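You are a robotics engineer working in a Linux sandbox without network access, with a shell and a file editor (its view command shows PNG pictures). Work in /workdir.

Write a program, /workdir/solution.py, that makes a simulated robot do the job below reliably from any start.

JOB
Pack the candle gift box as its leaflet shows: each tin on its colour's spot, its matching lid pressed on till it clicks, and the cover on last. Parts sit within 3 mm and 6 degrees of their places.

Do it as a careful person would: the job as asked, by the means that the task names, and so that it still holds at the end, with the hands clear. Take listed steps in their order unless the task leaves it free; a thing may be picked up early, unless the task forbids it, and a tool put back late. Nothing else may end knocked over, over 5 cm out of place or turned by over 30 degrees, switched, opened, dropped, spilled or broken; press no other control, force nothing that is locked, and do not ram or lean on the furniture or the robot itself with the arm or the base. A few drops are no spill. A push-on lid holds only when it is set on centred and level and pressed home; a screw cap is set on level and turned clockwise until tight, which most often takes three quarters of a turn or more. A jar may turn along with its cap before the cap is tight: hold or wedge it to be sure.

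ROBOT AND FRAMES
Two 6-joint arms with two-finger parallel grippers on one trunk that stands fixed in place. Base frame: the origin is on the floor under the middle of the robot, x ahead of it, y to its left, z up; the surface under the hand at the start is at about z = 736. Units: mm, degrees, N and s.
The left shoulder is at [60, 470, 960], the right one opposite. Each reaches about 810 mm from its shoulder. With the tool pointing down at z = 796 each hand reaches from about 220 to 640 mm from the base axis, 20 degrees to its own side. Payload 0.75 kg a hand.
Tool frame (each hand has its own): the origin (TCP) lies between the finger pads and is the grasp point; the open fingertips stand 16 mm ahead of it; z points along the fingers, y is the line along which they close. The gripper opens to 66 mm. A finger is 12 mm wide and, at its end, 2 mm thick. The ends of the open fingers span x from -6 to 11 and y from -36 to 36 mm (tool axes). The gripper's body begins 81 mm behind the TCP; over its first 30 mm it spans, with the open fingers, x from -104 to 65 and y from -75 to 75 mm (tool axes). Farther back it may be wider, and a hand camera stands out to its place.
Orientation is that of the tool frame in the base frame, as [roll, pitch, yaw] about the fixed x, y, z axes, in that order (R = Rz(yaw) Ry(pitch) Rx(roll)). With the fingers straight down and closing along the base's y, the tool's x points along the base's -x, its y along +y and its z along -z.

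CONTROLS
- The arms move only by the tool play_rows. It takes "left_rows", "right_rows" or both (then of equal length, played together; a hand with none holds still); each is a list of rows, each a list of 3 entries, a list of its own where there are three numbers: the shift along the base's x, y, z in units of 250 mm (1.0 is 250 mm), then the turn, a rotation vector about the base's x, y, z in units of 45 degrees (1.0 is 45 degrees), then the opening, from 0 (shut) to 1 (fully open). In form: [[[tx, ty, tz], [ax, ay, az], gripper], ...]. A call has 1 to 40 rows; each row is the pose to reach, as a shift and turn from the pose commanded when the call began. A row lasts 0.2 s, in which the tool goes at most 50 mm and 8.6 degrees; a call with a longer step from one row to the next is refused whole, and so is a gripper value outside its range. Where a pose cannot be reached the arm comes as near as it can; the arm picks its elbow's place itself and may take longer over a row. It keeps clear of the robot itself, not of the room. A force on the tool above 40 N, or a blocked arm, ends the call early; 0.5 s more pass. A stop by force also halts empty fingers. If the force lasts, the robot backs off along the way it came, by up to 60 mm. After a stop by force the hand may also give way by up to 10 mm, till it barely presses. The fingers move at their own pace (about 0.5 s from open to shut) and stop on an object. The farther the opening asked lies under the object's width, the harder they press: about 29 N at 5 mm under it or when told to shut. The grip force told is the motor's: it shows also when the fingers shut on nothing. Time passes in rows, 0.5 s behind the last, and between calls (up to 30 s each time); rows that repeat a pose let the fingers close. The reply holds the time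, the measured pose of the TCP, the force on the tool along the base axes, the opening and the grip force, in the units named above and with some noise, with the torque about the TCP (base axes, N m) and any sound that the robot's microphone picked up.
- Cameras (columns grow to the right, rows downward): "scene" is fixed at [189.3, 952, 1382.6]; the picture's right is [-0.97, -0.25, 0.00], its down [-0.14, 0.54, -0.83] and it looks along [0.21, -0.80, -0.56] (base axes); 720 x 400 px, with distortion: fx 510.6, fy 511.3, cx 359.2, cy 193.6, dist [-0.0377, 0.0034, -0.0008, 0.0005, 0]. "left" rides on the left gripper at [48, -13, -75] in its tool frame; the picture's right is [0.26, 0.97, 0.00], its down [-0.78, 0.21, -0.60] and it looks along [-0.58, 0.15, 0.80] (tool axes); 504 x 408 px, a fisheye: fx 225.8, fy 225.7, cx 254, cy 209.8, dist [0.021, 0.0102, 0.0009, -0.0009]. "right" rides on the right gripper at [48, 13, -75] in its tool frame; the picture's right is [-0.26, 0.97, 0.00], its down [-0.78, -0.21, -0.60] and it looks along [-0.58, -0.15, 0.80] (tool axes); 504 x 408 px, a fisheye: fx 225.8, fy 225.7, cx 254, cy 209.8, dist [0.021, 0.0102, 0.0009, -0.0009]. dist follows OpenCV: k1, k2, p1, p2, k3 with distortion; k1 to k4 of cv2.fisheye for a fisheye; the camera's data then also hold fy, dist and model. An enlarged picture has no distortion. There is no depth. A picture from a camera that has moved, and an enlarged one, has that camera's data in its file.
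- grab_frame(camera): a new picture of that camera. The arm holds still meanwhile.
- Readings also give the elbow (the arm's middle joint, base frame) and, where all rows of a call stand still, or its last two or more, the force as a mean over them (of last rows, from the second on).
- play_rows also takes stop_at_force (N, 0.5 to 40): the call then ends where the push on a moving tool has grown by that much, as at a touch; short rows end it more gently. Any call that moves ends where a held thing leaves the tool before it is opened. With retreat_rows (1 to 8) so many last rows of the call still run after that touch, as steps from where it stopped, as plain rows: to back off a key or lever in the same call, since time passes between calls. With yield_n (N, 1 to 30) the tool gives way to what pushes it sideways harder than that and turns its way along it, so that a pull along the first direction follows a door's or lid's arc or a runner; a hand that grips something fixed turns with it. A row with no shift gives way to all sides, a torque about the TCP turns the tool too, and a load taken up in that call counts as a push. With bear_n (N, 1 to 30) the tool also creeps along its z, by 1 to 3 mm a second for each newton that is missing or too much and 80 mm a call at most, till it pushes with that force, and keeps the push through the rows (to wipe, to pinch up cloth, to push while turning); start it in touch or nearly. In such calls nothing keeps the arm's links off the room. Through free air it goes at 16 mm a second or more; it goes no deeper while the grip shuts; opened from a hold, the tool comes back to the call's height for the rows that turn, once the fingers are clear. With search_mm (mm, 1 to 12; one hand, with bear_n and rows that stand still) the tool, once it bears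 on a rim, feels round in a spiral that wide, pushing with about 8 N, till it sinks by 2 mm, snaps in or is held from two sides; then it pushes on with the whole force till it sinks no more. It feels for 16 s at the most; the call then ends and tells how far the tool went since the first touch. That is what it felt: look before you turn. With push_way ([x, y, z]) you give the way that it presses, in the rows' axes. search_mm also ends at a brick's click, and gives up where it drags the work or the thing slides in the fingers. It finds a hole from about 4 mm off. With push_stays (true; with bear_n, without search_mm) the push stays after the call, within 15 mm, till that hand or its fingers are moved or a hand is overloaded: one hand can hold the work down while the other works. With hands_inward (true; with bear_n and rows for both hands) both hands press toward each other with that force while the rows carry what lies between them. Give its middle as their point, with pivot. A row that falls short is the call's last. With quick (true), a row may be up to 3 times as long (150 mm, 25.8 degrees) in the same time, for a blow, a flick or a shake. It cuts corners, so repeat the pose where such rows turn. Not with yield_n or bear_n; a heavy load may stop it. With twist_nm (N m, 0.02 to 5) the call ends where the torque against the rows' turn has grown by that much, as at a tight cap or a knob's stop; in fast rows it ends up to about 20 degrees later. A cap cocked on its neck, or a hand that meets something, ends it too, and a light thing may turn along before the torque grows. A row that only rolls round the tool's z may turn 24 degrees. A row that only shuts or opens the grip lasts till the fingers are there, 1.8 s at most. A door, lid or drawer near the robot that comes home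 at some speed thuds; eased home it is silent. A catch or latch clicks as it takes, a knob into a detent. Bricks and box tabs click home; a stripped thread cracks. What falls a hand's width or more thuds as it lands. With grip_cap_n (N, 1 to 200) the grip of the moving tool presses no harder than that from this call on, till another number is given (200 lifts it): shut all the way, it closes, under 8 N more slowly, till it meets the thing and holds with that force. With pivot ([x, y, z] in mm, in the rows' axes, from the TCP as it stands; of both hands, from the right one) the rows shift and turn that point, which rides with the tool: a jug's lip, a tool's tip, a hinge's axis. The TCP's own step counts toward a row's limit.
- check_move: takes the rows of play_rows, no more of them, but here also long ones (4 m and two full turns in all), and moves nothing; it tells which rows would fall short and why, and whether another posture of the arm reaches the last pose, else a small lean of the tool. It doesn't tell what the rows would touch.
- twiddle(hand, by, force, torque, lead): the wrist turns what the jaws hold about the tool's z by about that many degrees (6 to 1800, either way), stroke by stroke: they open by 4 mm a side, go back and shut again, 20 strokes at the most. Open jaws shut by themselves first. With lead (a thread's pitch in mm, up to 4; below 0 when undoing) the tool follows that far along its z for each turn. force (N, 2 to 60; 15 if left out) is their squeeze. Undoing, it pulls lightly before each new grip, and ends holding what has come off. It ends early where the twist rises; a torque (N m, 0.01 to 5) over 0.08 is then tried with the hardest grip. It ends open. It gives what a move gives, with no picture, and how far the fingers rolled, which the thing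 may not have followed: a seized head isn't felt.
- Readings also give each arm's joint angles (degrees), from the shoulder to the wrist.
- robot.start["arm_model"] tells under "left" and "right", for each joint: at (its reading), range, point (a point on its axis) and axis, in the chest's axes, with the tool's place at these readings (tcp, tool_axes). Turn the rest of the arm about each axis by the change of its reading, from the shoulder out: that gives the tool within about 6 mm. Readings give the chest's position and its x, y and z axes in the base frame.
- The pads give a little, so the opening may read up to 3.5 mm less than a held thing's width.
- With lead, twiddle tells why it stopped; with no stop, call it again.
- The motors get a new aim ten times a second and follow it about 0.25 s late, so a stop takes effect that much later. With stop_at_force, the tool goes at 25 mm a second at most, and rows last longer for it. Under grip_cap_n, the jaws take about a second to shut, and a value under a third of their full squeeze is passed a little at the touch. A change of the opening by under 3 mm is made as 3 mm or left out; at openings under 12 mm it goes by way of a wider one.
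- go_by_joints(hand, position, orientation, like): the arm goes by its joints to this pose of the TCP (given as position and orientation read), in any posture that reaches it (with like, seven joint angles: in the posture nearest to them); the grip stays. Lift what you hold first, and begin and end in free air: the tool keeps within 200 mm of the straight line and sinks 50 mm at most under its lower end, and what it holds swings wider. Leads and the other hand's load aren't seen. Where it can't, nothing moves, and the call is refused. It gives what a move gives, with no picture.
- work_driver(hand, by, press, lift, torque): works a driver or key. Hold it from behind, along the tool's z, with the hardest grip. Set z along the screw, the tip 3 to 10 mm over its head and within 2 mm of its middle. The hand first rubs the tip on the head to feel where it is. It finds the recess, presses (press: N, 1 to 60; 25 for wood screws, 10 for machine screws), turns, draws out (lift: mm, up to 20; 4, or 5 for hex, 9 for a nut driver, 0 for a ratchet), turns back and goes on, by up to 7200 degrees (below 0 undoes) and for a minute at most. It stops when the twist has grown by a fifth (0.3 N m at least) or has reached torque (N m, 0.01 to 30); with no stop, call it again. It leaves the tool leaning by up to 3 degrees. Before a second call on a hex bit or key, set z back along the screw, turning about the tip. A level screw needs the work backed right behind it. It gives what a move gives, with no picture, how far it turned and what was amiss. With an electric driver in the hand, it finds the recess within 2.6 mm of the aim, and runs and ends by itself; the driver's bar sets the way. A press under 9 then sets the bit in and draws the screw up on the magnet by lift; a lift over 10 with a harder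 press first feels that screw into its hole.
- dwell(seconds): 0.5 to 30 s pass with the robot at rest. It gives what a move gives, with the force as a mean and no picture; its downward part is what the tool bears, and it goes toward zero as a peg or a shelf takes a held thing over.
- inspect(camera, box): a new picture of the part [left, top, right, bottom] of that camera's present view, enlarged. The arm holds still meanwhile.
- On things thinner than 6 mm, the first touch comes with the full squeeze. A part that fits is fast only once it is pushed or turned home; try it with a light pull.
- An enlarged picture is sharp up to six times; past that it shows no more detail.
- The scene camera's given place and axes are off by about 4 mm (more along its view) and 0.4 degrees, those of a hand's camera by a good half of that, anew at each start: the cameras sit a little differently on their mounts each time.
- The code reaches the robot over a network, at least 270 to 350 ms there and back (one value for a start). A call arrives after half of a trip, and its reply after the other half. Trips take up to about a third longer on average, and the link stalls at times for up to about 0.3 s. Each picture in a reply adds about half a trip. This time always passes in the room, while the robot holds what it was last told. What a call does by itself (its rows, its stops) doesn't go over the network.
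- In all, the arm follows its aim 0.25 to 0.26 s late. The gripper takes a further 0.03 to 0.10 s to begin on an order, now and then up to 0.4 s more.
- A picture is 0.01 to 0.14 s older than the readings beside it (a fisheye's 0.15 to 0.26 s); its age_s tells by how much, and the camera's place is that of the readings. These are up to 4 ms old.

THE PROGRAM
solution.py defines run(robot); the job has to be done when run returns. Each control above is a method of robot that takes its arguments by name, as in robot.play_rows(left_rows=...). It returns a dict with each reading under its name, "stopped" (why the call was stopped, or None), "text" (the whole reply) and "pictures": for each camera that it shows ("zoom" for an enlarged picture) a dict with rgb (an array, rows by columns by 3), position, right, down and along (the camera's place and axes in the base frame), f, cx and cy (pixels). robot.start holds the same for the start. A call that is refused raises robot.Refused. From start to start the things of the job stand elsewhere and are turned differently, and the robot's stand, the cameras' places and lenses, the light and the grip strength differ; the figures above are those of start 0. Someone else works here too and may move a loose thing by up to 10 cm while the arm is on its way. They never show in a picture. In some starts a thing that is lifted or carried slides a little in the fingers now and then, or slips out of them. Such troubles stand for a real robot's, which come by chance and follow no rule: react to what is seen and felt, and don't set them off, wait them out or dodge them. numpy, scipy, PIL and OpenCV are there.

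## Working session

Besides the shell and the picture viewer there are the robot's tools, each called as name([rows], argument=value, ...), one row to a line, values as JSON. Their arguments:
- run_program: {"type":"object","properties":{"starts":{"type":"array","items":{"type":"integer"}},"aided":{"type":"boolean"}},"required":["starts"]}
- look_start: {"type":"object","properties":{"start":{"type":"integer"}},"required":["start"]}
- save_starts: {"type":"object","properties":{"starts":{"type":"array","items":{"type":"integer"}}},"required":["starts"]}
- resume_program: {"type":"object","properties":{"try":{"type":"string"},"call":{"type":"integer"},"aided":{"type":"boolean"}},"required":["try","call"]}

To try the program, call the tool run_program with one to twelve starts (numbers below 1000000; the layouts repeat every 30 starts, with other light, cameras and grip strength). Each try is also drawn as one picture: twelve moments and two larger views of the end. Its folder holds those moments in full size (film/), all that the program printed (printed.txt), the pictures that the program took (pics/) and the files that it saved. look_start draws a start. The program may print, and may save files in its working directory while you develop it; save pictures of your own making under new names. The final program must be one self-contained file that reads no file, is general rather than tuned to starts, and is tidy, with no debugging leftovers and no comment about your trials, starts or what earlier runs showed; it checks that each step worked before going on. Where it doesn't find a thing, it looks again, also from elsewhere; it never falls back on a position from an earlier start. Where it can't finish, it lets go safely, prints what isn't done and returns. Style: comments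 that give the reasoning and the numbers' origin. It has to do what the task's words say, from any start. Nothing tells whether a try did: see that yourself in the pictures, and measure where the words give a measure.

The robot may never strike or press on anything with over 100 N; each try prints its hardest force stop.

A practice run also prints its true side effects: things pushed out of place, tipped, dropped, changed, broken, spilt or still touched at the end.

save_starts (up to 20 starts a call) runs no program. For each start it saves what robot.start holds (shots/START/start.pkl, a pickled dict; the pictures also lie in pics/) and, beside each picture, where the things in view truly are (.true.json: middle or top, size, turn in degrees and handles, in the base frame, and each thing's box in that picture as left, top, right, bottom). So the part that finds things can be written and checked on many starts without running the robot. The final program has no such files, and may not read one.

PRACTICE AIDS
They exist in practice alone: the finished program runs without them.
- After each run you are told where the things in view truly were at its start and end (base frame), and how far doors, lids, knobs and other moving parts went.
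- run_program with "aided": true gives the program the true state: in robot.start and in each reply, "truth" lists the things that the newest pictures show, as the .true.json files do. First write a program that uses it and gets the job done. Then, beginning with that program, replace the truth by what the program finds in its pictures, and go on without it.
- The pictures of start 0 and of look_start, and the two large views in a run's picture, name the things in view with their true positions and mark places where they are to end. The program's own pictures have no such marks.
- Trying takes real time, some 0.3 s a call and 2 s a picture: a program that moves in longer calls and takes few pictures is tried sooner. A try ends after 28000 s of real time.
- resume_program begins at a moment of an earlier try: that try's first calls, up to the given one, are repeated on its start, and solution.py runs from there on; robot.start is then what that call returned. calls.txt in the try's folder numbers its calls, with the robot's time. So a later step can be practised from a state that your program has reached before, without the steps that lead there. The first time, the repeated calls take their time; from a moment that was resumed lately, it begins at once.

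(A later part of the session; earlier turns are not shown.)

```bash
cd /workdir && cat src/30_things.py src/40_world.py
```

```text
# ---------------------------------------------------------------- the kit
# Sizes were measured by fitting these models to close pictures of the parts.
# Each thing's frame lies in the middle of its foot, x along its length, z up.

TABLE_Z = 738.0  # the given 736 mm, give or take the stand; refined by the cameras

# The box: x points to the matchbox pocket. Its walls are 3 mm thick.
BOX_HALF, BOX_RIM, BOX_FLOOR = (105.8, 62.2), 32.6, 3.2
WELL_X, WELL_Y, POCKET_X = (-103.0, 75.9), 59.3, (78.9, 103.0)
WELL_MIDDLE, PITCH, SPOT_RADIUS = -13.5, 60.5, 16.8
# The colours in the leaflet's order, and where their spots are printed.
COLOURS = ("orange", "blue", "green", "yellow", "pink", "purple")
SPOTS = {colour: (WELL_MIDDLE + PITCH * (1 - i % 3), PITCH * (i // 3 - 0.5))
         for i, colour in enumerate(COLOURS)}
CROSSINGS = (WELL_MIDDLE + PITCH / 2, WELL_MIDDLE - PITCH / 2)

LONG_HALF, SHORT_HALF, DIVIDER_HEIGHT = 88.5, 58.4, 27.9
RACK_SLOTS, RACK_FLOOR = (36.0, 0.0, -36.0), 5.0
TIN_RADIUS, TIN_SHOULDER, TIN_TOP, NECK_RADIUS = 26.0, 31.0, 41.6, 24.0
LID_RADIUS, LID_HEIGHT = 26.3, 13.9
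MATCHBOX_HALF, MATCHBOX_HEIGHT = (54.9, 9.8), 42.0
COVER_HALF, COVER_TOP, BOW_TOP = (110.6, 67.0), 34.8, 57.0
SHEET_HALF, SHEET_LENGTH, SHEET_LEAN = 211.0, 300.0, radians(30.5)


def both(half):
    return -half, half


def box_solids():
    (x, y), walls = BOX_HALF, (0, BOX_RIM)
    solids = [block(both(x), (s * WELL_Y, s * y), walls, "teal") for s in (-1, 1)]
    solids += [block(xs, both(WELL_Y), walls, "teal")
               for xs in ((-x, WELL_X[0]), (WELL_X[1], POCKET_X[0]), (POCKET_X[1], x))]
    solids += [block(WELL_X, both(WELL_Y), (0, BOX_FLOOR), "cream"),
               block(POCKET_X, both(WELL_Y), (0, BOX_FLOOR), "teal")]
    solids += [Drum(SPOT_RADIUS, (2, BOX_FLOOR + 0.02), c, SPOTS[c]) for c in COLOURS]
    # Pairs of ribs, 3.8 mm apart and bevelled at the top, guide the dividers' ends.
    for s in (-1, 1):
        rib = [(s * 1.9, BOX_FLOOR), (s * 4.9, BOX_FLOOR), (s * 4.9, 30.1), (s * 1.9, 28.5)]
        for wall, inward in zip(WELL_X, (4.1, -4.1)):
            solids.append(Hull([(wall + d, u, z) for d in (0, inward) for u, z in rib], "teal"))
        for at, side in itertools.product(CROSSINGS, (-1, 1)):
            solids.append(Hull([(at + u, side * (WELL_Y - d), z)
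                                for d in (0, 4.1) for u, z in rib], "teal"))
    return solids


def divider_solids(half, notches, web):
    """A 3 mm card; at each notch only the web's heights are left."""
    ends = [-half] + [at + d for at in notches for d in both(2.0)] + [half]
    solids = [block(ends[i:i + 2], both(1.4), (0, DIVIDER_HEIGHT), "card")
              for i in range(0, len(ends), 2)]
    return solids + [block((at - 2, at + 2), both(1.4), web, "card") for at in notches]


def rack_solids():
    grooves = [block(both(half + 3), (y - 2.8, y + 2.8), (11, 12.22), "groove")
               for half, y in zip((LONG_HALF, SHORT_HALF, SHORT_HALF), RACK_SLOTS)]
    return [block(both(100), both(48), (0, 12.2), "wood")] + grooves


def tin_solids(colour):
    """Body, neck, label and wax."""
    return [Drum(TIN_RADIUS - 0.05, (0, TIN_SHOULDER), "metal"),
            Drum(NECK_RADIUS, (TIN_SHOULDER, TIN_TOP - 0.5), "metal"),
            Drum(TIN_RADIUS, (4.2, 26.2), colour),
            Drum(21.8, (TIN_TOP - 0.1, TIN_TOP), colour)]


def matchbox_solids():
    xs, ys, top = both(MATCHBOX_HALF[0]), both(MATCHBOX_HALF[1]), MATCHBOX_HEIGHT
    return [block(xs, ys, (0, top - 0.05), "paper"), block(xs, ys, (top - 0.05, top), "brown")]


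def cover_solids():
    """Shell, two ribbons, and the bow, whose folds are not modelled."""
    (x, y), ribbon = COVER_HALF, both(9.2)
    return [block(both(x), both(y), (0, COVER_TOP), "teal"),
            block(both(x + 0.1), ribbon, (0, COVER_TOP + 0.1), "gold"),
            block(ribbon, both(y + 0.1), (0, COVER_TOP + 0.1), "gold"),
            block(both(31), both(10.5), (COVER_TOP, BOW_TOP + 1), "blind")]


def on_sheet(x, up, proud=0.0):
    """A point of the leaflet, which leans back from its foot."""
    s, c = np.sin(SHEET_LEAN), np.cos(SHEET_LEAN)
    return x, up * s - proud * c, up * c + proud * s


def leaflet_solids():
    """The sheet and its boldest drawing, the shut box from above."""
    def patch(xs, ups, proud, paint):
        return Hull([on_sheet(*p) for p in itertools.product(xs, ups, (-2, proud))], paint)
    return [patch(both(SHEET_HALF), (0, SHEET_LENGTH), 0, "sheet"),
            patch((46, 160), (10.4, 79.3), 0.05, "teal"),
            patch((46, 160), (40.1, 49.6), 0.1, "gold"),
            patch((98.3, 107.7), (10.4, 79.3), 0.1, "gold")]


def finger_solids(side):
    """A finger, y counted outward from its pad: the exact tip, and the rest roughly."""
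    tip = [(x, y, 15.7) for x in (-0.3, 9.6) for y in (0, 1.8)]
    tip += [(18, 0, -25), (18.1, 18.3, -25), (-14.1, 3.6, -25), (-14.1, 18.3, -25)]
    rest = [(x, y, z) for z, xs, ys in ((-14, (-13, 16.5), (-0.3, 14)), (-40, (-36, 27), (-0.5, 23)),
                                        (-54, (-36, 27), (-1, 23)), (-82, (-26, 20), (-1, 24)))
            for x in xs for y in ys]
    mirror = np.array([1, side, 1])
    knuckle = list(itertools.product((-10, 24), (15, 35), (-60, -38)))
    return [Hull(tip * mirror, "finger"), Hull(rest * mirror, "blind"), Hull(knuckle * mirror, "blind")]


# The gripper's rail, its motor, and the bracket that stands out at its back (tool axes).
PALM = (((-26, 22), (-76, 76), (-108, -81)), ((-30, 25), (-28, 28), (-215, -108)),
        ((-106, -30), (-24, 24), (-160, -100)))

# Ranges of hue (degrees), saturation and value by which a paint is searched for.
HUES = {
    "orange": (10, 36, 0.5, 1, 0.4, 1), "yellow": (39, 64, 0.42, 1, 0.4, 1),
    "green": (100, 152, 0.28, 1, 0.25, 1), "blue": (200, 234, 0.48, 1, 0.25, 1),
    "purple": (250, 293, 0.28, 1, 0.2, 1), "pink": (297, 356, 0.15, 0.65, 0.45, 1),
    "teal": (150, 206, 0.22, 1, 0.08, 0.6), "gold": (36, 64, 0.35, 1, 0.35, 1),
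    "wood": (16, 43, 0.33, 0.8, 0.25, 1), "brown": (-14, 22, 0.24, 0.62, 0.25, 0.85),
    "white": (0, 360, 0, 0.26, 0.5, 1),
}


def grid(xs, ys, z):
    return np.array([(x, y, z) for x in xs for y in ys], float)


def ring(radius, z, n=10):
    a = np.linspace(0, 2 * np.pi, n, endpoint=False)
    return np.c_[radius * np.cos(a), radius * np.sin(a), np.full(n, z)]


def outline(x, y, z):
    return np.vstack([grid(np.linspace(-x, x, 7)[1:-1], both(y), z),
                      grid(both(x), np.linspace(-y, y, 5)[1:-1], z)])


def probes(kind, colour):
    """How a thing is recognised: groups of (paint, 1 if there or -1 if not, points)."""
    if kind in ("tin", "lid"):
        top, radius = (TIN_TOP, 21.8) if kind == "tin" else (LID_HEIGHT, LID_RADIUS)
        return [(colour, 1, ring(radius - 5, top)), (colour, 1, ring(9, top, 5)),
                (colour, -1, ring(radius + 5, top, 14))]
    if kind == "box":
        spots = [(c, 1, ring(9, BOX_FLOOR, 4) + (*SPOTS[c], 0)) for c in COLOURS]
        return spots + 2 * [("white", 1, grid(CROSSINGS, (-25, 0, 25), BOX_FLOOR)),
                            ("teal", 1, outline(104, 61, BOX_RIM / 2))]
    if kind == "cover":
        return [("teal", 1, grid((-100, -60, -20, 20, 60, 100), (-58, -22, 22, 58), COVER_TOP)),
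                ("gold", 1, grid((-100, -75, -50, 50, 75, 100), both(4), COVER_TOP)),
                ("gold", 1, grid(both(4), (-58, -40, -25, 25, 40, 58), COVER_TOP))]
    if kind == "rack":
        return [("wood", 1, outline(94, 42, 12)), ("wood", -1, outline(107, 55, 12)),
                ("wood", 1, grid((-60, 0, 60), both(18), 12))]
    if kind == "matchbox":
        return [("brown", 1, grid(np.linspace(-49, 49, 7), both(4), MATCHBOX_HEIGHT))] * 2 + [
            ("brown", -1, outline(61, 16, MATCHBOX_HEIGHT))]
    return [("teal", 1, np.array([on_sheet(x, u) for x in (54, 88, 118, 152) for u in (22, 68)])),
            ("gold", 1, np.array([on_sheet(x, 45) for x in (56, 80, 126, 150)]
                                 + [on_sheet(103, u) for u in (22, 68)])),
            ("white", 1, np.array([on_sheet(x, u) for x in (20, 36, 170, 186) for u in (22, 68)]))]


# ---------------------------------------------------------------- the estimate

def spread(x, y, z, rx, ry, rz):
    """Standard deviations of a pose, in mm and degrees."""
    return np.r_[x, y, z, radians([rx, ry, rz])]


class Body:
    """A rigid thing whose pose, in its parent's frame, is being estimated."""

    def __init__(self, name, solids, parent, local, index=None):
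        self.name, self.solids, self.parent, self.local = name, solids, parent, local
        self.index = index
        self.known = True
        self.worth = 40         # edge points
        self.astray = False     # not where it was last seen, and not yet found again
        if solids:
            corners = np.vstack([s.corners for s in solids])
            self.low, self.high = corners.min(0), corners.max(0)
            self.middle = (self.low + self.high) / 2
            self.bounds = block(*zip(self.low, self.high), "blind")

    @property
    def pose(self):
        return self.local if self.parent is None else self.parent.pose @ self.local

    def lineage(self):
        return [self] + (self.parent.lineage() if self.parent else [])

    def sensitivity(self, points, pulls):
        """How far points move along pulls (both in base axes) for each unknown."""
        T = self.pose
        return np.c_[pulls @ T[:3, :3], np.cross(points - T[:3, 3], pulls) @ T[:3, :3]]

    def correct(self, change):
        self.local = self.local @ pose(change[:3], rot(change[3:]))


PROFILE_STEP = 0.8                                  # px
PROFILE = (np.arange(10) - 4.5) * PROFILE_STEP      # across an edge
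WINDOW = np.exp(-0.5 * (PROFILE / 2.4) ** 2)
WINDOW /= WINDOW.sum()
BLUR = np.exp(-0.5 * ((PROFILE[:, None] - PROFILE) / 0.85) ** 2)
BLUR /= BLUR.sum(1, keepdims=True)
# Brightness and two colour differences. Colour weighs more: shadows keep it.
FEATURES = np.array([[1 / 3, 1 / 3, 1 / 3], [1.1, -1.1, 0], [0.55, 0.55, -1.1]], np.float32).T
# What the model of an arm leaves unexplained in any one picture, from trial fits.
SLOP = spread(0.35, 0.35, 0.35, 0.07, 0.07, 0.07)


class World:
    """One Kalman filter over the arms' errors and the poses of all things."""

    def __init__(self):
        self.cov = np.zeros((0, 0))
        self.nodes = []
        self.shifted = 0.0      # the sum of all corrections
        self.slop = SLOP
        self.table = self.add("table", [], None, flat(0, 0, TABLE_Z), spread(0, 0, 9, 0, 0, 0))

    def enrol(self, node, deviations):
        n = len(self.cov)
        self.cov = np.pad(self.cov, (0, len(deviations)))
        node.index = np.arange(n, len(self.cov))
        self.loosen(node, deviations)
        self.nodes.append(node)
        return node

    def add(self, name, solids, parent, local, deviations):
        return self.enrol(Body(name, solids, parent, local), deviations)

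    def loosen(self, node, deviations):
        self.cov[node.index, node.index] += np.square(deviations)

    def put(self, body, parent, deviations, local=None):
        """Start a body's estimate afresh, under a new parent."""
        body.local = inv(parent.pose) @ body.pose if local is None else local
        body.parent, body.known = parent, True
        self.cov[body.index, :] = self.cov[:, body.index] = 0
        self.loosen(body, deviations)

    def snapshot(self):
        return self.cov.copy(), [dict(vars(node)) for node in self.nodes]

    def restore(self, snapshot):
        self.cov = snapshot[0].copy()
        for node, fields in zip(self.nodes, snapshot[1]):
            vars(node).update(fields)

    def bodies(self):
        return [n for n in self.nodes if n.solids and n.known]

    def cast(self, eye, rays, bodies=None):
        """Distance and paint of what each ray meets first."""
        depth = (self.table.local[2, 3] - eye[2]) / np.minimum(rays[:, 2], -1e-3)
        paint = np.tile(np.array(PAINT["table"], float), (len(rays), 1))
        for body in self.bodies() if bodies is None else bodies:
            T = body.pose
            origin, ways = apply(inv(T), eye), rays @ T[:3, :3]
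            near = np.flatnonzero(body.bounds.hit(origin, ways)[0] < depth)
            if not len(near):
                continue
            ways = ways[near]
            for solid in body.solids:
                t, normal = solid.hit(origin, ways)
                first = t < depth[near]
                met = near[first]
                depth[met], paint[met] = t[first], solid.paint
                # Upright faces are about 0.65 times as bright as level ones.
                paint[met, :3] *= (0.65 + 0.35 * np.maximum(normal[first] @ T[2, :3], 0))[:, None]
        return depth, paint

    def foretell(self, picture, camera):
        """The edge points that should show, each with the colours across it."""
        eye, to_camera = camera[:3, 3], inv(camera)
        bodies = self.bodies()
        points, ways, owner = [], [], []
        for i, body in enumerate(bodies):
            T = body.pose
            origin = apply(inv(T), eye)
            for solid in body.solids:
                p, w = solid.edges(origin)
                points.append(apply(T, p))
                ways.append(w @ T[:3, :3].T)
                owner.append(np.full(len(p), i))
        points, ways, owner = np.vstack(points), np.vstack(ways), np.concatenate(owner)
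        pixels = picture.project(apply(to_camera, points))
        keep = np.flatnonzero(picture.shows(pixels))
        distance = norm(points[keep] - eye, axis=1)
        keep = keep[self.cast(eye, unit(points[keep] - eye))[0] > distance - 0.4]
        along = picture.project(apply(to_camera, points[keep] + 0.1 * ways[keep])) - pixels[keep]
        across = unit(along)[:, ::-1] * (1, -1)
        # One point for each 4 px square and direction is all that a picture can tell apart.
        sector = np.arctan2(across[:, 1], across[:, 0]) % np.pi // (np.pi / 3)
        cell = np.c_[pixels[keep] // 4, sector] @ (1, 1000, 1000000)
        order = np.random.default_rng(0).permutation(len(keep))
        once = order[np.unique(cell[order], return_index=True)[1]]
        keep, across = keep[once], across[once]
        line = pixels[keep, None] + across[:, None] * PROFILE[:, None]
        paint = self.cast(eye, picture.rays(line).reshape(-1, 3) @ camera[:3, :3].T)[1]
        paint = paint.reshape(len(keep), len(PROFILE), 4)
        trust = paint[..., 3].min(1)
        gain = np.c_[trust, np.ones((len(keep), 2))][:, None]
        look = paint[..., :3] @ FEATURES
        look /= (look[..., 0] @ WINDOW + 15)[:, None, None]
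        half = len(PROFILE) // 2
        good = (trust > 0) & (norm(((look[:, half] - look[:, half - 1]) * gain[:, 0]), axis=1) > 0.2)
        keep = keep[good]
        return dict(number=keep, points=points[keep], pixels=pixels[keep], across=across[good],
                    look=BLUR @ look[good], gain=gain[good],
                    owners={b: owner[keep] == i for i, b in enumerate(bodies)
                            if (owner[keep] == i).any()})

    @staticmethod
    def match(picture, edges, reach):
        """For each edge point, its four best matches within reach: offsets (px), scores."""
        steps, width = int(reach / PROFILE_STEP) + 1, len(PROFILE)
        places = (np.arange(2 * steps + width) - steps - (width - 1) / 2) * PROFILE_STEP
        across = edges["across"][:, None]
        line = edges["pixels"][:, None] + across * places[:, None]
        along = across[..., ::-1] * (1, -1)
        seen = sum(picture.colours(line + along * s) for s in (-1, 0, 1)) / 3 @ FEATURES
        band = np.zeros((2 * steps + 1, len(places)), np.float32)
        for i in range(len(band)):
            band[i, i:i + width] = WINDOW
        mean = band @ seen
        level = mean[..., 0] + 15
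        power = (np.maximum(band @ seen ** 2 - mean ** 2, 0) * edges["gain"] ** 2).sum(2) / level ** 2
        tint = WINDOW @ edges["look"]
        shape = (edges["look"] - tint[:, None]) * edges["gain"]
        size = np.sqrt((shape ** 2).sum(2) @ WINDOW)[:, None]
        kernel = (shape * edges["gain"] * WINDOW[:, None]).astype(np.float32)
        product = sum(seen[:, i:i + len(band)] @ kernel[:, i, :, None] for i in range(width))[..., 0]
        likeness = np.maximum(product, 0) / level / size / np.sqrt(power + (0.22 * size) ** 2)
        off_colour = norm(mean[..., 1:] / level[..., None] - tint[:, None, 1:], axis=2)
        allowed = 0.16 + 0.3 * norm(tint[:, 1:], axis=1, keepdims=True)
        score = likeness ** 4 * np.exp(-0.5 * (off_colour / allowed) ** 2)
        score *= picture.shows(line[:, width // 2:width // 2 + len(band)])
        # The edge lies where the plain correlation peaks; a parabola gives the fraction.
        a, b, c = product[:, :-2], product[:, 1:-1], product[:, 2:]
        score = score[:, 1:-1] * ((b > a) & (b >= c))
        offset = np.arange(1 - steps, steps) + np.clip(
            0.5 * (c - a) / np.maximum(2 * b - a - c, 1e-9), -0.5, 0.5)
        best = np.argsort(-score, 1)[:, :4]
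        return (np.take_along_axis(offset, best, 1) * PROFILE_STEP,
                np.take_along_axis(score, best, 1))

    def jacobian(self, picture, lens, edges):
        """Pixels that each edge point moves across its edge, for each unknown."""
        camera, points = lens.pose, edges["points"]
        local = apply(inv(camera), points)
        pulls = np.stack([((picture.project(local + 0.01 * e) - edges["pixels"])
                           * edges["across"]).sum(1) / 0.01 for e in np.eye(3)], 1)
        pulls = pulls @ camera[:3, :3].T
        J = np.zeros((len(points), len(self.cov)))
        for body, own in edges["owners"].items():
            for node in body.lineage():
                J[np.ix_(own, node.index)] += node.sensitivity(points[own], pulls[own])
        for node in lens.lineage():
            J[:, node.index] -= node.sensitivity(points, pulls)
        return J

    def shift(self, change):
        self.shifted = self.shifted + change
        for node in self.nodes:
            node.correct(change[node.index])

    def linearise(self, picture, slop, root, widest):
        """A picture's edges, their matches, and how the whitened unknowns move them."""
        arm = picture.arm
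        for each, q in picture.postures.items():
            each.q = q
        arm.tool.local = twisted(np.eye(4), slop * self.slop)
        edges = self.foretell(picture, arm.lens.pose)
        J = self.jacobian(picture, arm.lens, edges)
        edges["J"] = np.c_[J @ root, J[:, arm.tool.index] * self.slop]
        edges["widths"] = np.clip(1.2 * norm(edges["J"], axis=1), 1.0, widest)
        edges["offsets"], edges["scores"] = self.match(picture, edges, 2 * edges["widths"].max() + 2)
        # Points of one body share their errors, so a body counts for so many at most.
        edges["share"] = np.ones(len(J))
        for body, own in edges["owners"].items():
            edges["share"][own] = min(1.0, body.worth / own.sum())
        return edges

    def observe(self, pictures, rounds=(14, 4, 2, 2), start=None):
        """Fit the estimate to pictures, matching edges within so many px in each round.

        start is how far the unknowns already are from the mean that goes with the
        covariance. Gives (points foretold, share found) for each body in the last picture.
        """
        values, vectors = np.linalg.eigh(self.cov)
        root = (vectors * np.sqrt(np.maximum(values, 0)))[:, values > 1e-11]
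        n = root.shape[1]
        state = np.zeros(n + 6 * len(pictures))
        if start is not None:
            state[:n] = np.linalg.pinv(root) @ start
        for widest in rounds:
            views = [self.linearise(picture, slop, root, widest)
                     for picture, slop in zip(pictures, state[n:].reshape(-1, 6))]
            J = np.c_[np.vstack([v["J"][:, :n] for v in views]), block_diag(*(v["J"][:, n:] for v in views))]
            offsets, scores, widths, share = (np.concatenate([v[key] for v in views])
                                              for key in ("offsets", "scores", "widths", "share"))
            step = np.zeros_like(state)
            # Matches are weighed by their nearness, ever more narrowly.
            while widths.max() > 0.4:
                miss = offsets - (J @ step)[:, None]
                vote = scores * np.exp(-0.5 * (miss / np.maximum(widths, 0.7)[:, None]) ** 2)
                total = vote.sum(1) + 1e-12
                weight = share * total / (total + 0.25) / np.maximum(0.5, 0.6 * widths) ** 2
                information = np.eye(len(state)) + J.T @ (J * weight[:, None])
                step = np.linalg.solve(information,
                                       J.T @ (weight * (vote * offsets).sum(1) / total) - state)
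                widths = widths * 0.8
            state += step
            self.shift(root @ step[:n])
            if np.abs(J @ step).max() < 2.5:
                break
        pictures[-1].arm.tool.local = twisted(np.eye(4), state[-6:] * self.slop)
        self.cov = root @ inv(information)[:n, :n] @ root.T
        miss = offsets - (J @ step)[:, None]
        found = ((np.abs(miss) < 1.1) & (scores > 0.2)).any(1)[-len(views[-1]["J"]):]
        self.last = (views[-1], offsets[-len(found):], scores[-len(found):], miss[-len(found):], found)  # DEV
        return {b: (int(own.sum()), found[own].mean()) for b, own in views[-1]["owners"].items()}
```

```bash
cd /workdir && cat src/50_arm.py src/60_sight.py
```

```text
# ---------------------------------------------------------------- the arms

class Trouble(Exception):
    """A step did not go as planned."""


JOINTS = [0, 1, 3, 4, 5, 6]     # the third of the seven readings belongs to no joint
WRIST_LENGTH = 200.0            # wrist to TCP, from the arm model
REACH = (235.0, 598.0)          # shoulder to wrist; the arm is straight at 606 mm
FULL_GAP = 66.0
STRAIGHT_DOWN = np.diag([-1.0, 1.0, -1.0])
# A joint stops short of its aim by its friction, and hangs below it by its load
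# (for a lever of 500 mm). Both were measured by swinging the joints to and fro.
FRICTION = radians([0.18, 0.68, 0.38, 0.12, 0.10, 0.22])
SAG = radians([0.0, 1.15, 0.7, 3.0, 1.5, 0.0])
# N mm a radian, from how far the joints gave way under a push of 35 N.
STIFFNESS = np.array([240, 240, 240, 60, 70, 60]) * 1000.0
# The cameras' places in the tool frame, as the task gives them.
LENS_PLACE = {"left": (48, -13, -75), "right": (48, 13, -75)}


def tool_axes(yaw, lean):
    """Fingers down, camera facing yaw, the wrist leaning back from there (degrees).

    The fingers always close along a level line, so upright things stay upright.
    """
    return rot(UP * radians(yaw)) @ rot((0, -radians(lean), 0)) @ STRAIGHT_DOWN


def heading(T):
    """The yaw of tool_axes for a tool pose."""
    return degrees(np.arctan2(-T[0, 1], T[1, 1]))


def wrist_of(T):
    return T[:3, 3] - WRIST_LENGTH * T[:3, 2]


class Arm:
    """One arm. Its joints' zero errors and its camera's seat are part of the estimate."""

    solids = ()

    def __init__(self, robot, world, hand):
        self.robot, self.world, self.hand = robot, world, hand
        start, model = robot.start, robot.start["arm_model"][hand]
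        chest = np.array(start["chest position"], float)
        self.zero = radians(model["at"])[JOINTS]
        self.limits = radians(model["range"])[JOINTS]
        self.points = np.array(model["point"])[JOINTS] + chest
        self.axes = unit(np.array(model["axis"])[JOINTS])
        self.home = pose(model["tcp"] + chest, squared_up(np.array(model["tool_axes"]).T))
        self.shoulder = self.points[1]
        self.q = self.zero.copy()
        self.read(start)
        self.mount = inv(self.chain(self.q)[0]) @ Picture(self, start["pictures"][hand]).read

        self.parent = world.add("stand", [], None, pose(self.shoulder), spread(2, 2, 1, 0.6, 0.6, 0.3))
        self.offsets = np.zeros(6)
        world.enrol(self, radians([1.2, 0.7, 0.7, 3.5, 2.0, 2.0]))
        # However the joints are off, the fingertips are within some 5 mm of their reading.
        J, own = self.chain(self.q)[1][:3], np.ix_(self.index, self.index)
        world.cov[own] = inv(inv(world.cov[own]) + J.T @ J / 5 ** 2)
        self.tool = world.add("palm", [block(*b, "blind") for b in PALM], self, np.eye(4), np.zeros(6))
        self.lens = world.add("lens", [], self.tool, pose(LENS_PLACE[hand], self.mount[:3, :3]),
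                              spread(1.8, 1.8, 2.2, 0.3, 0.3, 0.3))
        self.fingers = {s: world.add("finger", finger_solids(s), self.tool, np.eye(4), np.zeros(6))
                        for s in (-1, 1)}
        self.set_fingers()

        # Rows count from the commanded pose, which is not told. At the start it points
        # straight down, and the arm hangs below it by its sag.
        aim = self.chain(self.q + self.sag(self.q))[0]
        self.command = pose(aim[:3, 3], tool_axes(heading(aim), 0))
        self.side = np.zeros(6)         # which way each joint last moved, from -1 to 1
        self.trim = np.zeros((2, 6))    # learnt extra aim, after moving down and after up
        self.opening = 1.0
        self.held = None

    # -- kinematics

    def chain(self, q):
        """The tool's pose, its Jacobian and the joints' axes for these angles."""
        T, points, axes = np.eye(4), [], []
        for axis, point, turn in zip(self.axes, self.points, q - self.zero):
            points.append(apply(T, point))
            axes.append(T[:3, :3] @ axis)
            R = rot(axis * turn)
            T = T @ pose(point - R @ point, R)
        T, axes = T @ self.home, np.array(axes)
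        return T, np.c_[np.cross(axes, T[:3, 3] - np.array(points)), axes].T

    def solve(self, T, q):
        """Joint angles near q for a pose of the bare chain, or None."""
        q = q.copy()
        for _ in range(40):
            now, J = self.chain(q)
            error = twist_to(now, T)
            if np.abs(error).max() < 1e-5:
                return q
            step = np.linalg.lstsq(J, error, rcond=None)[0]
            q += step * min(1.0, 0.3 / np.abs(step).max())
        return None

    def stand(self):
        return self.parent.pose @ pose(-self.shoulder)

    def true_pose(self, q):
        return self.stand() @ self.chain(q + self.offsets)[0]

    @property
    def pose(self):
        return self.true_pose(self.q)

    def sensitivity(self, points, pulls):
        (T, J), S = self.chain(self.q + self.offsets), self.stand()
        pulls, arms = pulls @ S[:3, :3], apply(inv(S), points) - T[:3, 3]
        return np.c_[pulls, np.cross(arms, pulls)] @ J

    def correct(self, change):
        self.offsets = self.offsets + change

    def lineage(self):
        return [self, self.parent]

    def stretch(self, T):
        return norm(wrist_of(T) - self.parent.local[:3, 3])

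    def angles_for(self, T, near=None):
        """The readings at which the tool truly has this pose, or None."""
        near = self.zero if near is None else near
        q = self.solve(inv(self.stand()) @ T, near + self.offsets)
        if q is None:
            return None
        q -= self.offsets
        margin = radians(4)
        return q if ((q > self.limits[:, 0] + margin) & (q < self.limits[:, 1] - margin)).all() else None

    def reaches(self, T, margin=0.0):
        """In reach, and clear of the straight wrist, where it would flip (mm, degrees)."""
        if not REACH[0] < self.stretch(T) < REACH[1] - margin:
            return False
        q = self.angles_for(T)
        return q is not None and q[4] > radians(13 + margin)

    def sag(self, q):
        """The hand's weight acts about 120 mm behind the TCP."""
        T, J = self.chain(q)
        return SAG * (J[2] + np.cross(J[3:].T, -120 * T[:3, 2])[:, 2]) / 500

    # -- moving

    def read(self, reply):
        h = self.hand
        T = pose(reply[h + "_position"],
                 Rotation.from_euler("xyz", reply[h + "_orientation"], degrees=True).as_matrix())
        self.q = radians(reply[h + "_joint angles"])[JOINTS]
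        self.refine(T)
        self.gap = reply[h + "_finger_gap"]
        self.force = np.array(reply[h + "_ft_force"], float)

    def refine(self, T):
        """Angles are told to 0.1 degrees, a millimetre at the tool; a pose tells them finer."""
        q = self.solve(T, self.q)
        if q is not None:
            self.q = q

    def set_fingers(self):
        for side, finger in self.fingers.items():
            finger.local = pose((0, side * self.gap / 2, 0))

    def aim(self, q):
        """The pose to command so that the joints come to rest at q."""
        up = (1 + self.side) / 2
        extra = self.sag(q) + FRICTION * self.side + (1 - up) * self.trim[0] + up * self.trim[1]
        return self.chain(q + extra)[0]

    def send(self, aims, **options):
        """Play commanded poses, split up as the limits of rows and calls demand."""
        steps, last = [], self.command
        for aim in aims:
            twist = twist_to(last, aim)
            n = int(max(norm(twist[:3]) / 48, degrees(norm(twist[3:])) / 8.4)) + 1
            steps += [twisted(last, twist * (i + 1) / n) for i in range(n)]
            last = aim
        for first in range(0, len(steps), 40):
            part = steps[first:first + 40]
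            twists = [twist_to(self.command, T) for T in part]
            rows = [[(t[:3] / 250).tolist(), (degrees(t[3:]) / 45).tolist(), float(self.opening)]
                    for t in twists]
            try:
                reply = self.robot.play_rows(**{self.hand + "_rows": rows}, **options)
            except self.robot.Refused as refusal:
                raise Trouble(f"a move was refused: {refusal}") from None
            self.read(reply)
            self.set_fingers()
            self.command = part[-1]
            if reply["stopped"]:
                # The robot now holds about where it stopped.
                self.side = np.zeros(6)
                self.command = self.aim(self.q)
                raise Trouble(f"the {self.hand} arm was stopped: {reply['stopped']}")
        return reply

    def follow(self, path, rest=2, learn=0.5):
        """Go through joint angles, aiming past each joint's friction; learn from the miss."""
        aims, last = [], self.q
        for q in path:
            before = self.side
            self.side = np.clip(before + (q - last) / radians(0.08), -1, 1)
            if not aims and np.abs((self.side - before) * FRICTION).max() > radians(0.3):
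                aims.append(self.aim(last))     # take up the slack, so that all start together
            aims.append(self.aim(q))
            last = q
        start = self.q
        reply = self.send(aims + aims[-1:] * rest)
        if learn and rest:
            moved = (np.abs(self.side) == 1) & (np.ptp([start, *path], axis=0) > radians(0.25))
            miss = np.clip(last - self.q, -radians(1), radians(1)) * moved
            same = np.array([self.side < 0, self.side > 0])
            self.trim = np.clip(self.trim + learn * miss * np.where(same, 1, 0.5), -0.08, 0.08)
        return reply

    def line(self, start, goal, step):
        """Poses from start to goal, easing in and out. The wrist goes straight, so it
        stays in reach; the tool's height changes evenly."""
        turn = heading(goal) - heading(start)
        lean = rotvec(rot(-UP * radians(turn)) @ goal[:3, :3] @ start[:3, :3].T)
        length = max(norm(goal[:3, 3] - start[:3, 3]), 6 * np.hypot(turn, degrees(norm(lean))))
        n = int(1.3 * length / step) + 1
        poses = []
        for u in np.arange(1, n + 1) / n:
            u -= 0.3 * np.sin(2 * np.pi * u) / (2 * np.pi)
            R = rot(UP * radians(turn) * u) @ rot(lean * u) @ start[:3, :3]
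            place = (1 - u) * wrist_of(start) + u * wrist_of(goal) + WRIST_LENGTH * R[:, 2]
            place[2] = (1 - u) * start[2, 3] + u * goal[2, 3]
            poses.append(pose(place, R))
        return poses

    def go(self, *goals, step=40.0, rest=2, learn=0.5):
        """Move the tool through true poses, step mm a row at most."""
        path, q, start = [], self.q, self.pose
        for goal in goals:
            for T in self.line(start, goal, step):
                q = self.angles_for(T, q)
                if q is None:
                    raise Trouble(f"the {self.hand} arm cannot reach {T[:3, 3].round()}")
                path.append(q)
            start = goal
        return self.follow(path, rest, learn)

    def settle(self, goal, within, tries=4):
        """Come to rest on a pose in free air, every joint ready to go on downward.

        An approach from the same side repeats within 0.4 mm, so each one is
        trimmed by the miss of the one before.
        """
        q, above = self.angles_for(goal, self.q), self.angles_for(raised(goal, 5), self.q)
        if q is None or above is None:
            raise Trouble(f"the {self.hand} arm cannot reach {goal[:3, 3].round()}")
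        down = q - above
        side = np.where(np.abs(down) > radians(0.04), np.sign(down), np.where(self.side < 0, -1, 1))
        back = side * np.maximum(np.abs(down), radians(0.35))
        for attempt in range(tries):
            error = twist_to(self.pose, goal)
            note('  settle', attempt, tw(error))  # DEV
            if norm(error[:2]) < within and abs(error[2]) < 2 * within and norm(error[3:]) < within / 80:
                return
            self.follow([q - back, q - back, q - back / 2, q], learn=1 / (attempt + 1.5))

    def grip(self, gap, **options):
        """Set the fingers' gap (mm) with the arm at rest."""
        self.opening = float(np.clip(gap / FULL_GAP, 0, 1))
        return self.send([self.command] * 3, **options)

    def push(self, point, more):
        """Add a force at a point of the hand that is in touch, without slipping sideways."""
        torque = self.sensitivity(point[None], np.asarray(more, float)[None])[0]
        q = self.solve(self.command, self.q)
        aims = [self.chain(q + torque / STIFFNESS * u)[0] for u in (0.33, 0.67, 1, 1, 1)]
        return self.send(aims)
# ---------------------------------------------------------------- seeing

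MAP_STEP = 3.0                              # mm a cell of the search maps
MAP_LOW, MAP_HIGH = (120, -620), (920, 720)  # all that either arm can reach
# A thing counts as seen when this share of its foretold edges is there. Tins mirror
# and carry print, and card differs little from the wooden rack, so less is asked of them.
SEEN_SHARE = {"tin": 0.5, "lid": 0.65, "divider": 0.3, "leaflet": 0.4}
USUAL_SHARE = 0.55
IN_RACK = spread(0.7, 0.3, 0.2, 1, 0, 0.1)    # a divider's play in its groove
DRIFT = spread(0.15, 0.15, 0, 0, 0, 0.05)   # of a thing on the table, from picture to picture


def paint_maps(rgb):
    hue, saturation, value = cv2.split(cv2.cvtColor(np.float32(rgb / 255), cv2.COLOR_RGB2HSV))
    return {name: ((hue - h0) % 360 <= h1 - h0) & (saturation >= s0) & (saturation <= s1)
            & (value >= v0) & (value <= v1 + 0.01) for name, (h0, h1, s0, s1, v0, v1) in HUES.items()}


class Search:
    """Looks for things anywhere on the table in one picture, by their paints."""

    def __init__(self, world, picture, camera):
        self.world, self.picture, self.camera = world, picture, camera
        self.layers, self.maps = {}, {}
        rows, columns = picture.rgb.shape[:2]
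        pixels = np.stack(np.meshgrid(np.arange(1, columns, 3), np.arange(1, rows, 3)), -1)
        depth, paint = world.cast(camera[:3, 3], picture.rays(pixels).reshape(-1, 3) @ camera[:3, :3].T)
        depth, paint = (cv2.resize(np.float32(a), (columns, rows), interpolation=cv2.INTER_NEAREST) for a in (
            depth.reshape(pixels.shape[:2]) * picture.shows(pixels), paint.reshape(*pixels.shape[:2], 4)))
        self.depth = depth
        # Paint that a known thing accounts for counts neither for nor against.
        foretold = paint_maps(paint[..., :3] * (paint != PAINT["table"]).any(-1, keepdims=True))
        self.votes = {name: np.float32(np.where(there, 1 - cv2.dilate(np.uint8(foretold[name]), np.ones((5, 5))), -1.0))
                      for name, there in paint_maps(cv2.GaussianBlur(picture.rgb, (0, 0), 0.8)).items()}
        self.cells = np.stack(np.meshgrid(*(np.arange(a, b, MAP_STEP) for a, b in zip(MAP_LOW, MAP_HIGH)),
                                          indexing="ij"), -1)

    def map(self, paint, z):
        """Seen from above at a height: 1 where the paint is, -1 where not, 0 if hidden."""
        if z not in self.layers:
            points = np.dstack([self.cells, np.full(self.cells.shape[:2], self.world.table.local[2, 3] + z)])
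            pixels = self.picture.project(apply(inv(self.camera), points))
            way = unit(points - self.camera[:3, 3])
            pixels[way[..., 2] > -0.36] = -9    # too flat a view to place a thing by
            depth = cv2.remap(self.depth, np.float32(pixels), None, cv2.INTER_NEAREST)
            pixels[depth < norm(points - self.camera[:3, 3], axis=-1) - 8] = -9
            self.layers[z] = np.float32(pixels)
        if (paint, z) not in self.maps:
            self.maps[paint, z] = np.pad(cv2.remap(self.votes[paint], self.layers[z], None, cv2.INTER_LINEAR), 70)
        return self.maps[paint, z]

    def candidates(self, body, yaws, count):
        """The best places for a body, as (score, pose on the table)."""
        groups, (nx, ny) = probes(body.kind, body.colour), self.cells.shape[:2]
        scores = np.zeros((len(yaws), nx, ny), np.float32)
        for score, yaw in zip(scores, yaws):
            for paint, sign, points in groups:
                steps = (apply(flat(0, 0, 0, yaw), points)[:, :2] / MAP_STEP).round().astype(int) + 70
                votes = sum(self.map(paint, z)[i:i + nx, j:j + ny] for (i, j), z in zip(steps, points[:, 2]))
                score += votes * (sign / len(points) / len(groups))
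            score[:] = cv2.GaussianBlur(score, (0, 0), 0.8)
        found = []
        for _ in range(count):
            k, i, j = np.unravel_index(scores.argmax(), scores.shape)
            if scores[k, i, j] < 0.5:
                break
            found.append((scores[k, i, j], flat(*self.cells[i, j], 0, yaws[k])))
            scores[:, norm(self.cells - self.cells[i, j], axis=2) < 40] = 0
        return found

    def likeness(self, body, local):
        """How well a drawing of a round thing at about this pose fits the picture."""
        ghost = Body(body.name, body.solids, self.world.table, local)
        middle = apply(inv(self.camera) @ ghost.pose, ghost.middle)
        half = int(42 * self.picture.focal[0] / norm(middle)) + 4
        span = np.arange(-half, half + 1)
        pixels = self.picture.project(middle) + np.stack(np.meshgrid(span, span), -1)
        inner = pixels[4:-4, 4:-4]
        rays = self.picture.rays(inner).reshape(-1, 3) @ self.camera[:3, :3].T
        paint = self.world.cast(self.camera[:3, 3], rays, [ghost])[1].reshape(*inner.shape[:2], 4)
        drawn = cv2.GaussianBlur((paint[..., :3] @ FEATURES).astype(np.float32), (0, 0), 1.0)
        return cv2.matchTemplate(self.picture.colours(pixels) @ FEATURES, drawn, cv2.TM_CCOEFF_NORMED).max()

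    def find(self, body, twin=None):
        """A pose for the body, or None. Its twin is the tin or lid of the same colour."""
        if twin is None:
            # The rack and the leaflet face the robot; the others may lie any way round.
            reach = {"box": 180, "leaflet": 24}.get(body.kind, 90)
            found = self.candidates(body, np.arange(-reach, reach, 4.0) - 90, 1)
            return found[0][1] if found else None
        best, eye = (0.72, None), self.camera[:3, 3] - self.world.table.local[:3, 3]
        for _, local in self.candidates(body, [0.0], 3):
            # The twin's top, on the same line of sight, must explain the picture less well.
            ray = local[:3, 3] + UP * body.high[2] - eye
            other = eye + ray * (twin.high[2] - eye[2]) / ray[2]
            fit = self.likeness(body, local)
            if fit > max(best[0], self.likeness(twin, flat(*other[:2]))):
                best = (fit, local)
        return best[1]


class Scene:
    """The arms, the kit and the estimate, kept up to date picture by picture."""

    def __init__(self, robot):
        self.robot, self.world = robot, World()
        self.table = self.world.table
        self.arms = {hand: Arm(robot, self.world, hand) for hand in HANDS}
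        self.things = []
        self.box = self.thing("box", "box", box_solids())
        self.cover = self.thing("cover", "cover", cover_solids())
        self.leaflet = self.thing("leaflet", "leaflet", leaflet_solids())
        self.rack = self.thing("rack", "rack", rack_solids())
        self.matchbox = self.thing("matchbox", "matchbox", matchbox_solids())
        self.lids = {c: self.thing(c + " lid", "lid", [Drum(LID_RADIUS, (0, LID_HEIGHT), c)], c)
                     for c in COLOURS}
        self.tins = {c: self.thing(c + " tin", "tin", tin_solids(c), c) for c in COLOURS}
        short = divider_solids(SHORT_HALF, [0], (14, DIVIDER_HEIGHT))
        self.dividers = [
            self.thing("long divider", "divider", divider_solids(LONG_HALF, both(PITCH / 2), (0, 13.5))),
            self.thing("first short divider", "divider", short),
            self.thing("second short divider", "divider", short)]
        self.report = {}
        self.leaflet.worth = 3      # only an obstacle, and only roughly modelled
        # Till the arms are calibrated the filter is kept eight times looser, so that an
        # early error cannot lock in. The pictures are kept to be fitted all at once.
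        self.prior, self.album = self.world.cov.copy(), []
        self.world.slop, self.drift = 6 * SLOP, 8 * DRIFT

    def thing(self, name, kind, solids, colour=None):
        body = self.world.add(name, solids, self.table, np.eye(4), np.zeros(6))
        body.kind, body.colour, body.known = kind, colour, False
        self.things.append(body)
        return body

    def twin(self, body):
        return {"tin": self.lids, "lid": self.tins}.get(body.kind, {}).get(body.colour)

    def seen(self, body, points=12):
        """Whether the last picture bore out where the body is thought to be."""
        count, share = self.report.get(body, (0, 0))
        return count >= points and share >= SEEN_SHARE.get(body.kind, USUAL_SHARE)

    def missed(self, body):
        return self.report.get(body, (0, 0))[0] >= 25 and body.worth > 0 and not self.seen(body)

    def look(self, arm, zoom=None):
        """Take a picture with a hand's camera and bring the estimate up to date."""
        if zoom is None:
            data = self.robot.grab_frame(camera=arm.hand)["pictures"][arm.hand]
        else:
            data = self.robot.inspect(camera=arm.hand, box=zoom)["pictures"]["zoom"]
        self.digest(arm, Picture(arm, data))

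    def calibrate(self):
        """Fit the arms' errors and the layout to all pictures so far, afresh."""
        world = self.world
        start = world.shifted * (np.diag(self.prior) > 0)
        world.cov, world.slop, self.drift = self.prior.copy(), SLOP, DRIFT
        for body in self.things:
            if body.known:
                world.loosen(body, IN_RACK if body.kind == "divider" else self.vague(body, 20))
        self.report = world.observe(self.album, (8, 5, 3, 2, 1.5), start)
        self.album, self.leaflet.worth = None, 0

    @staticmethod
    def vague(body, scale=1.0):
        """The doubt about a thing that stands on the table; round ones have no turn."""
        return scale * spread(4, 4, 0, 0, 0, 0 if body.colour else 2.5)

    def digest(self, arm, picture):
        world = self.world
        if picture.k is not None:
            arm.refine(picture.read @ inv(arm.mount))
        picture.postures = {each: each.q for each in self.arms.values()}
        if self.album is not None:
            self.album.append(picture)
        for body in self.things:
            if body.known and body.parent is self.table:
                world.loosen(body, self.drift)
        before = world.snapshot()
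        self.report = world.observe([picture])
        nudged = [b for b in self.things if self.missed(b) and not self.missed(b.parent)]
        if nudged:
            before = self.refit(picture, nudged, before)
        wanted = [b for b in self.things if b.kind != "divider"
                  and (not b.known or b.parent is self.table and self.missed(b))]
        # Big things first: they steady the estimate, and they hide the spots and the
        # drawings that could be taken for tins or lids.
        places = {}
        for group in ([b for b in wanted if not b.colour], [b for b in wanted if b.colour]):
            if group:
                self.seek(arm, picture, group, places, before)
        for body in wanted:
            body.astray = self.missed(body)
        for body in self.things:
            if self.seen(body):
                body.astray = False

    def refit(self, picture, group, before):
        """Fit again with these bodies free to have shifted; keep that for those it helps."""
        world, now = self.world, self.world.snapshot()
        while group:
            world.restore(before)
            for body in group:
                world.loosen(body, self.vague(body, 1.5) if body.parent is self.table
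                             else spread(3, 3, 3, 3, 3, 0 if body.colour else 2))
            loose = world.snapshot()
            report = world.observe([picture], (24, 8, 3, 2))
            helped = [b for b in group if report.get(b, (0, 0))[1]
                      > max(self.report[b][1] + 0.2, SEEN_SHARE.get(b.kind, USUAL_SHARE))]
            if helped == group:
                note('REFIT', [(b.name, self.report[b], report[b]) for b in group])  # DEV
                self.report = report
                return loose
            group = helped
        world.restore(now)
        return before

    def seek(self, arm, picture, group, places, before):
        """Search for these bodies, and fit the picture again with those that prove true."""
        world = self.world
        old = {body: self.report.get(body, (0, 0))[1] for body in group}
        now = world.snapshot()
        for body in group:
            body.known = False
        search = Search(world, picture, arm.lens.pose)
        fresh = {body: search.find(body, self.twin(body)) for body in group}
        fresh = {body: inv(arm.lens.pose) @ self.table.pose @ local
                 for body, local in fresh.items() if local is not None}
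        world.restore(now)
        while fresh:
            world.restore(before)
            for body, in_view in {**places, **fresh}.items():
                self.introduce(body, arm.lens.pose, in_view)
            report = world.observe([picture])
            false = [b for b in fresh if report.get(b, (0, 0))[0] < 12 or report[b][1]
                     < max(old[b] + 0.1, SEEN_SHARE.get(b.kind, USUAL_SHARE))]
            if not false:
                self.report = report
                places.update(fresh)
                note('FOUND', [b.name for b in fresh])  # DEV
                return
            for body in false:
                del fresh[body]
        world.restore(now)

    def introduce(self, body, camera, in_view):
        """Stand a body on the table where the camera's line of sight to its top leads."""
        T, top = inv(self.table.pose) @ camera @ in_view, probes(body.kind, body.colour)[0][2].mean(0)
        eye = apply(inv(self.table.pose), camera[:3, 3])
        ray = apply(T, top) - eye
        place = eye + ray * (top[2] - eye[2]) / ray[2] - apply(flat(0, 0, 0, yaw_of(T)), top)
        self.world.put(body, self.table, self.vague(body), flat(*place[:2], 0, yaw_of(T)))
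        if body is self.rack:
            for divider, y in zip(self.dividers, RACK_SLOTS):
                if not divider.known:
                    self.world.put(divider, body, IN_RACK, flat(0, y, RACK_FLOOR))
```

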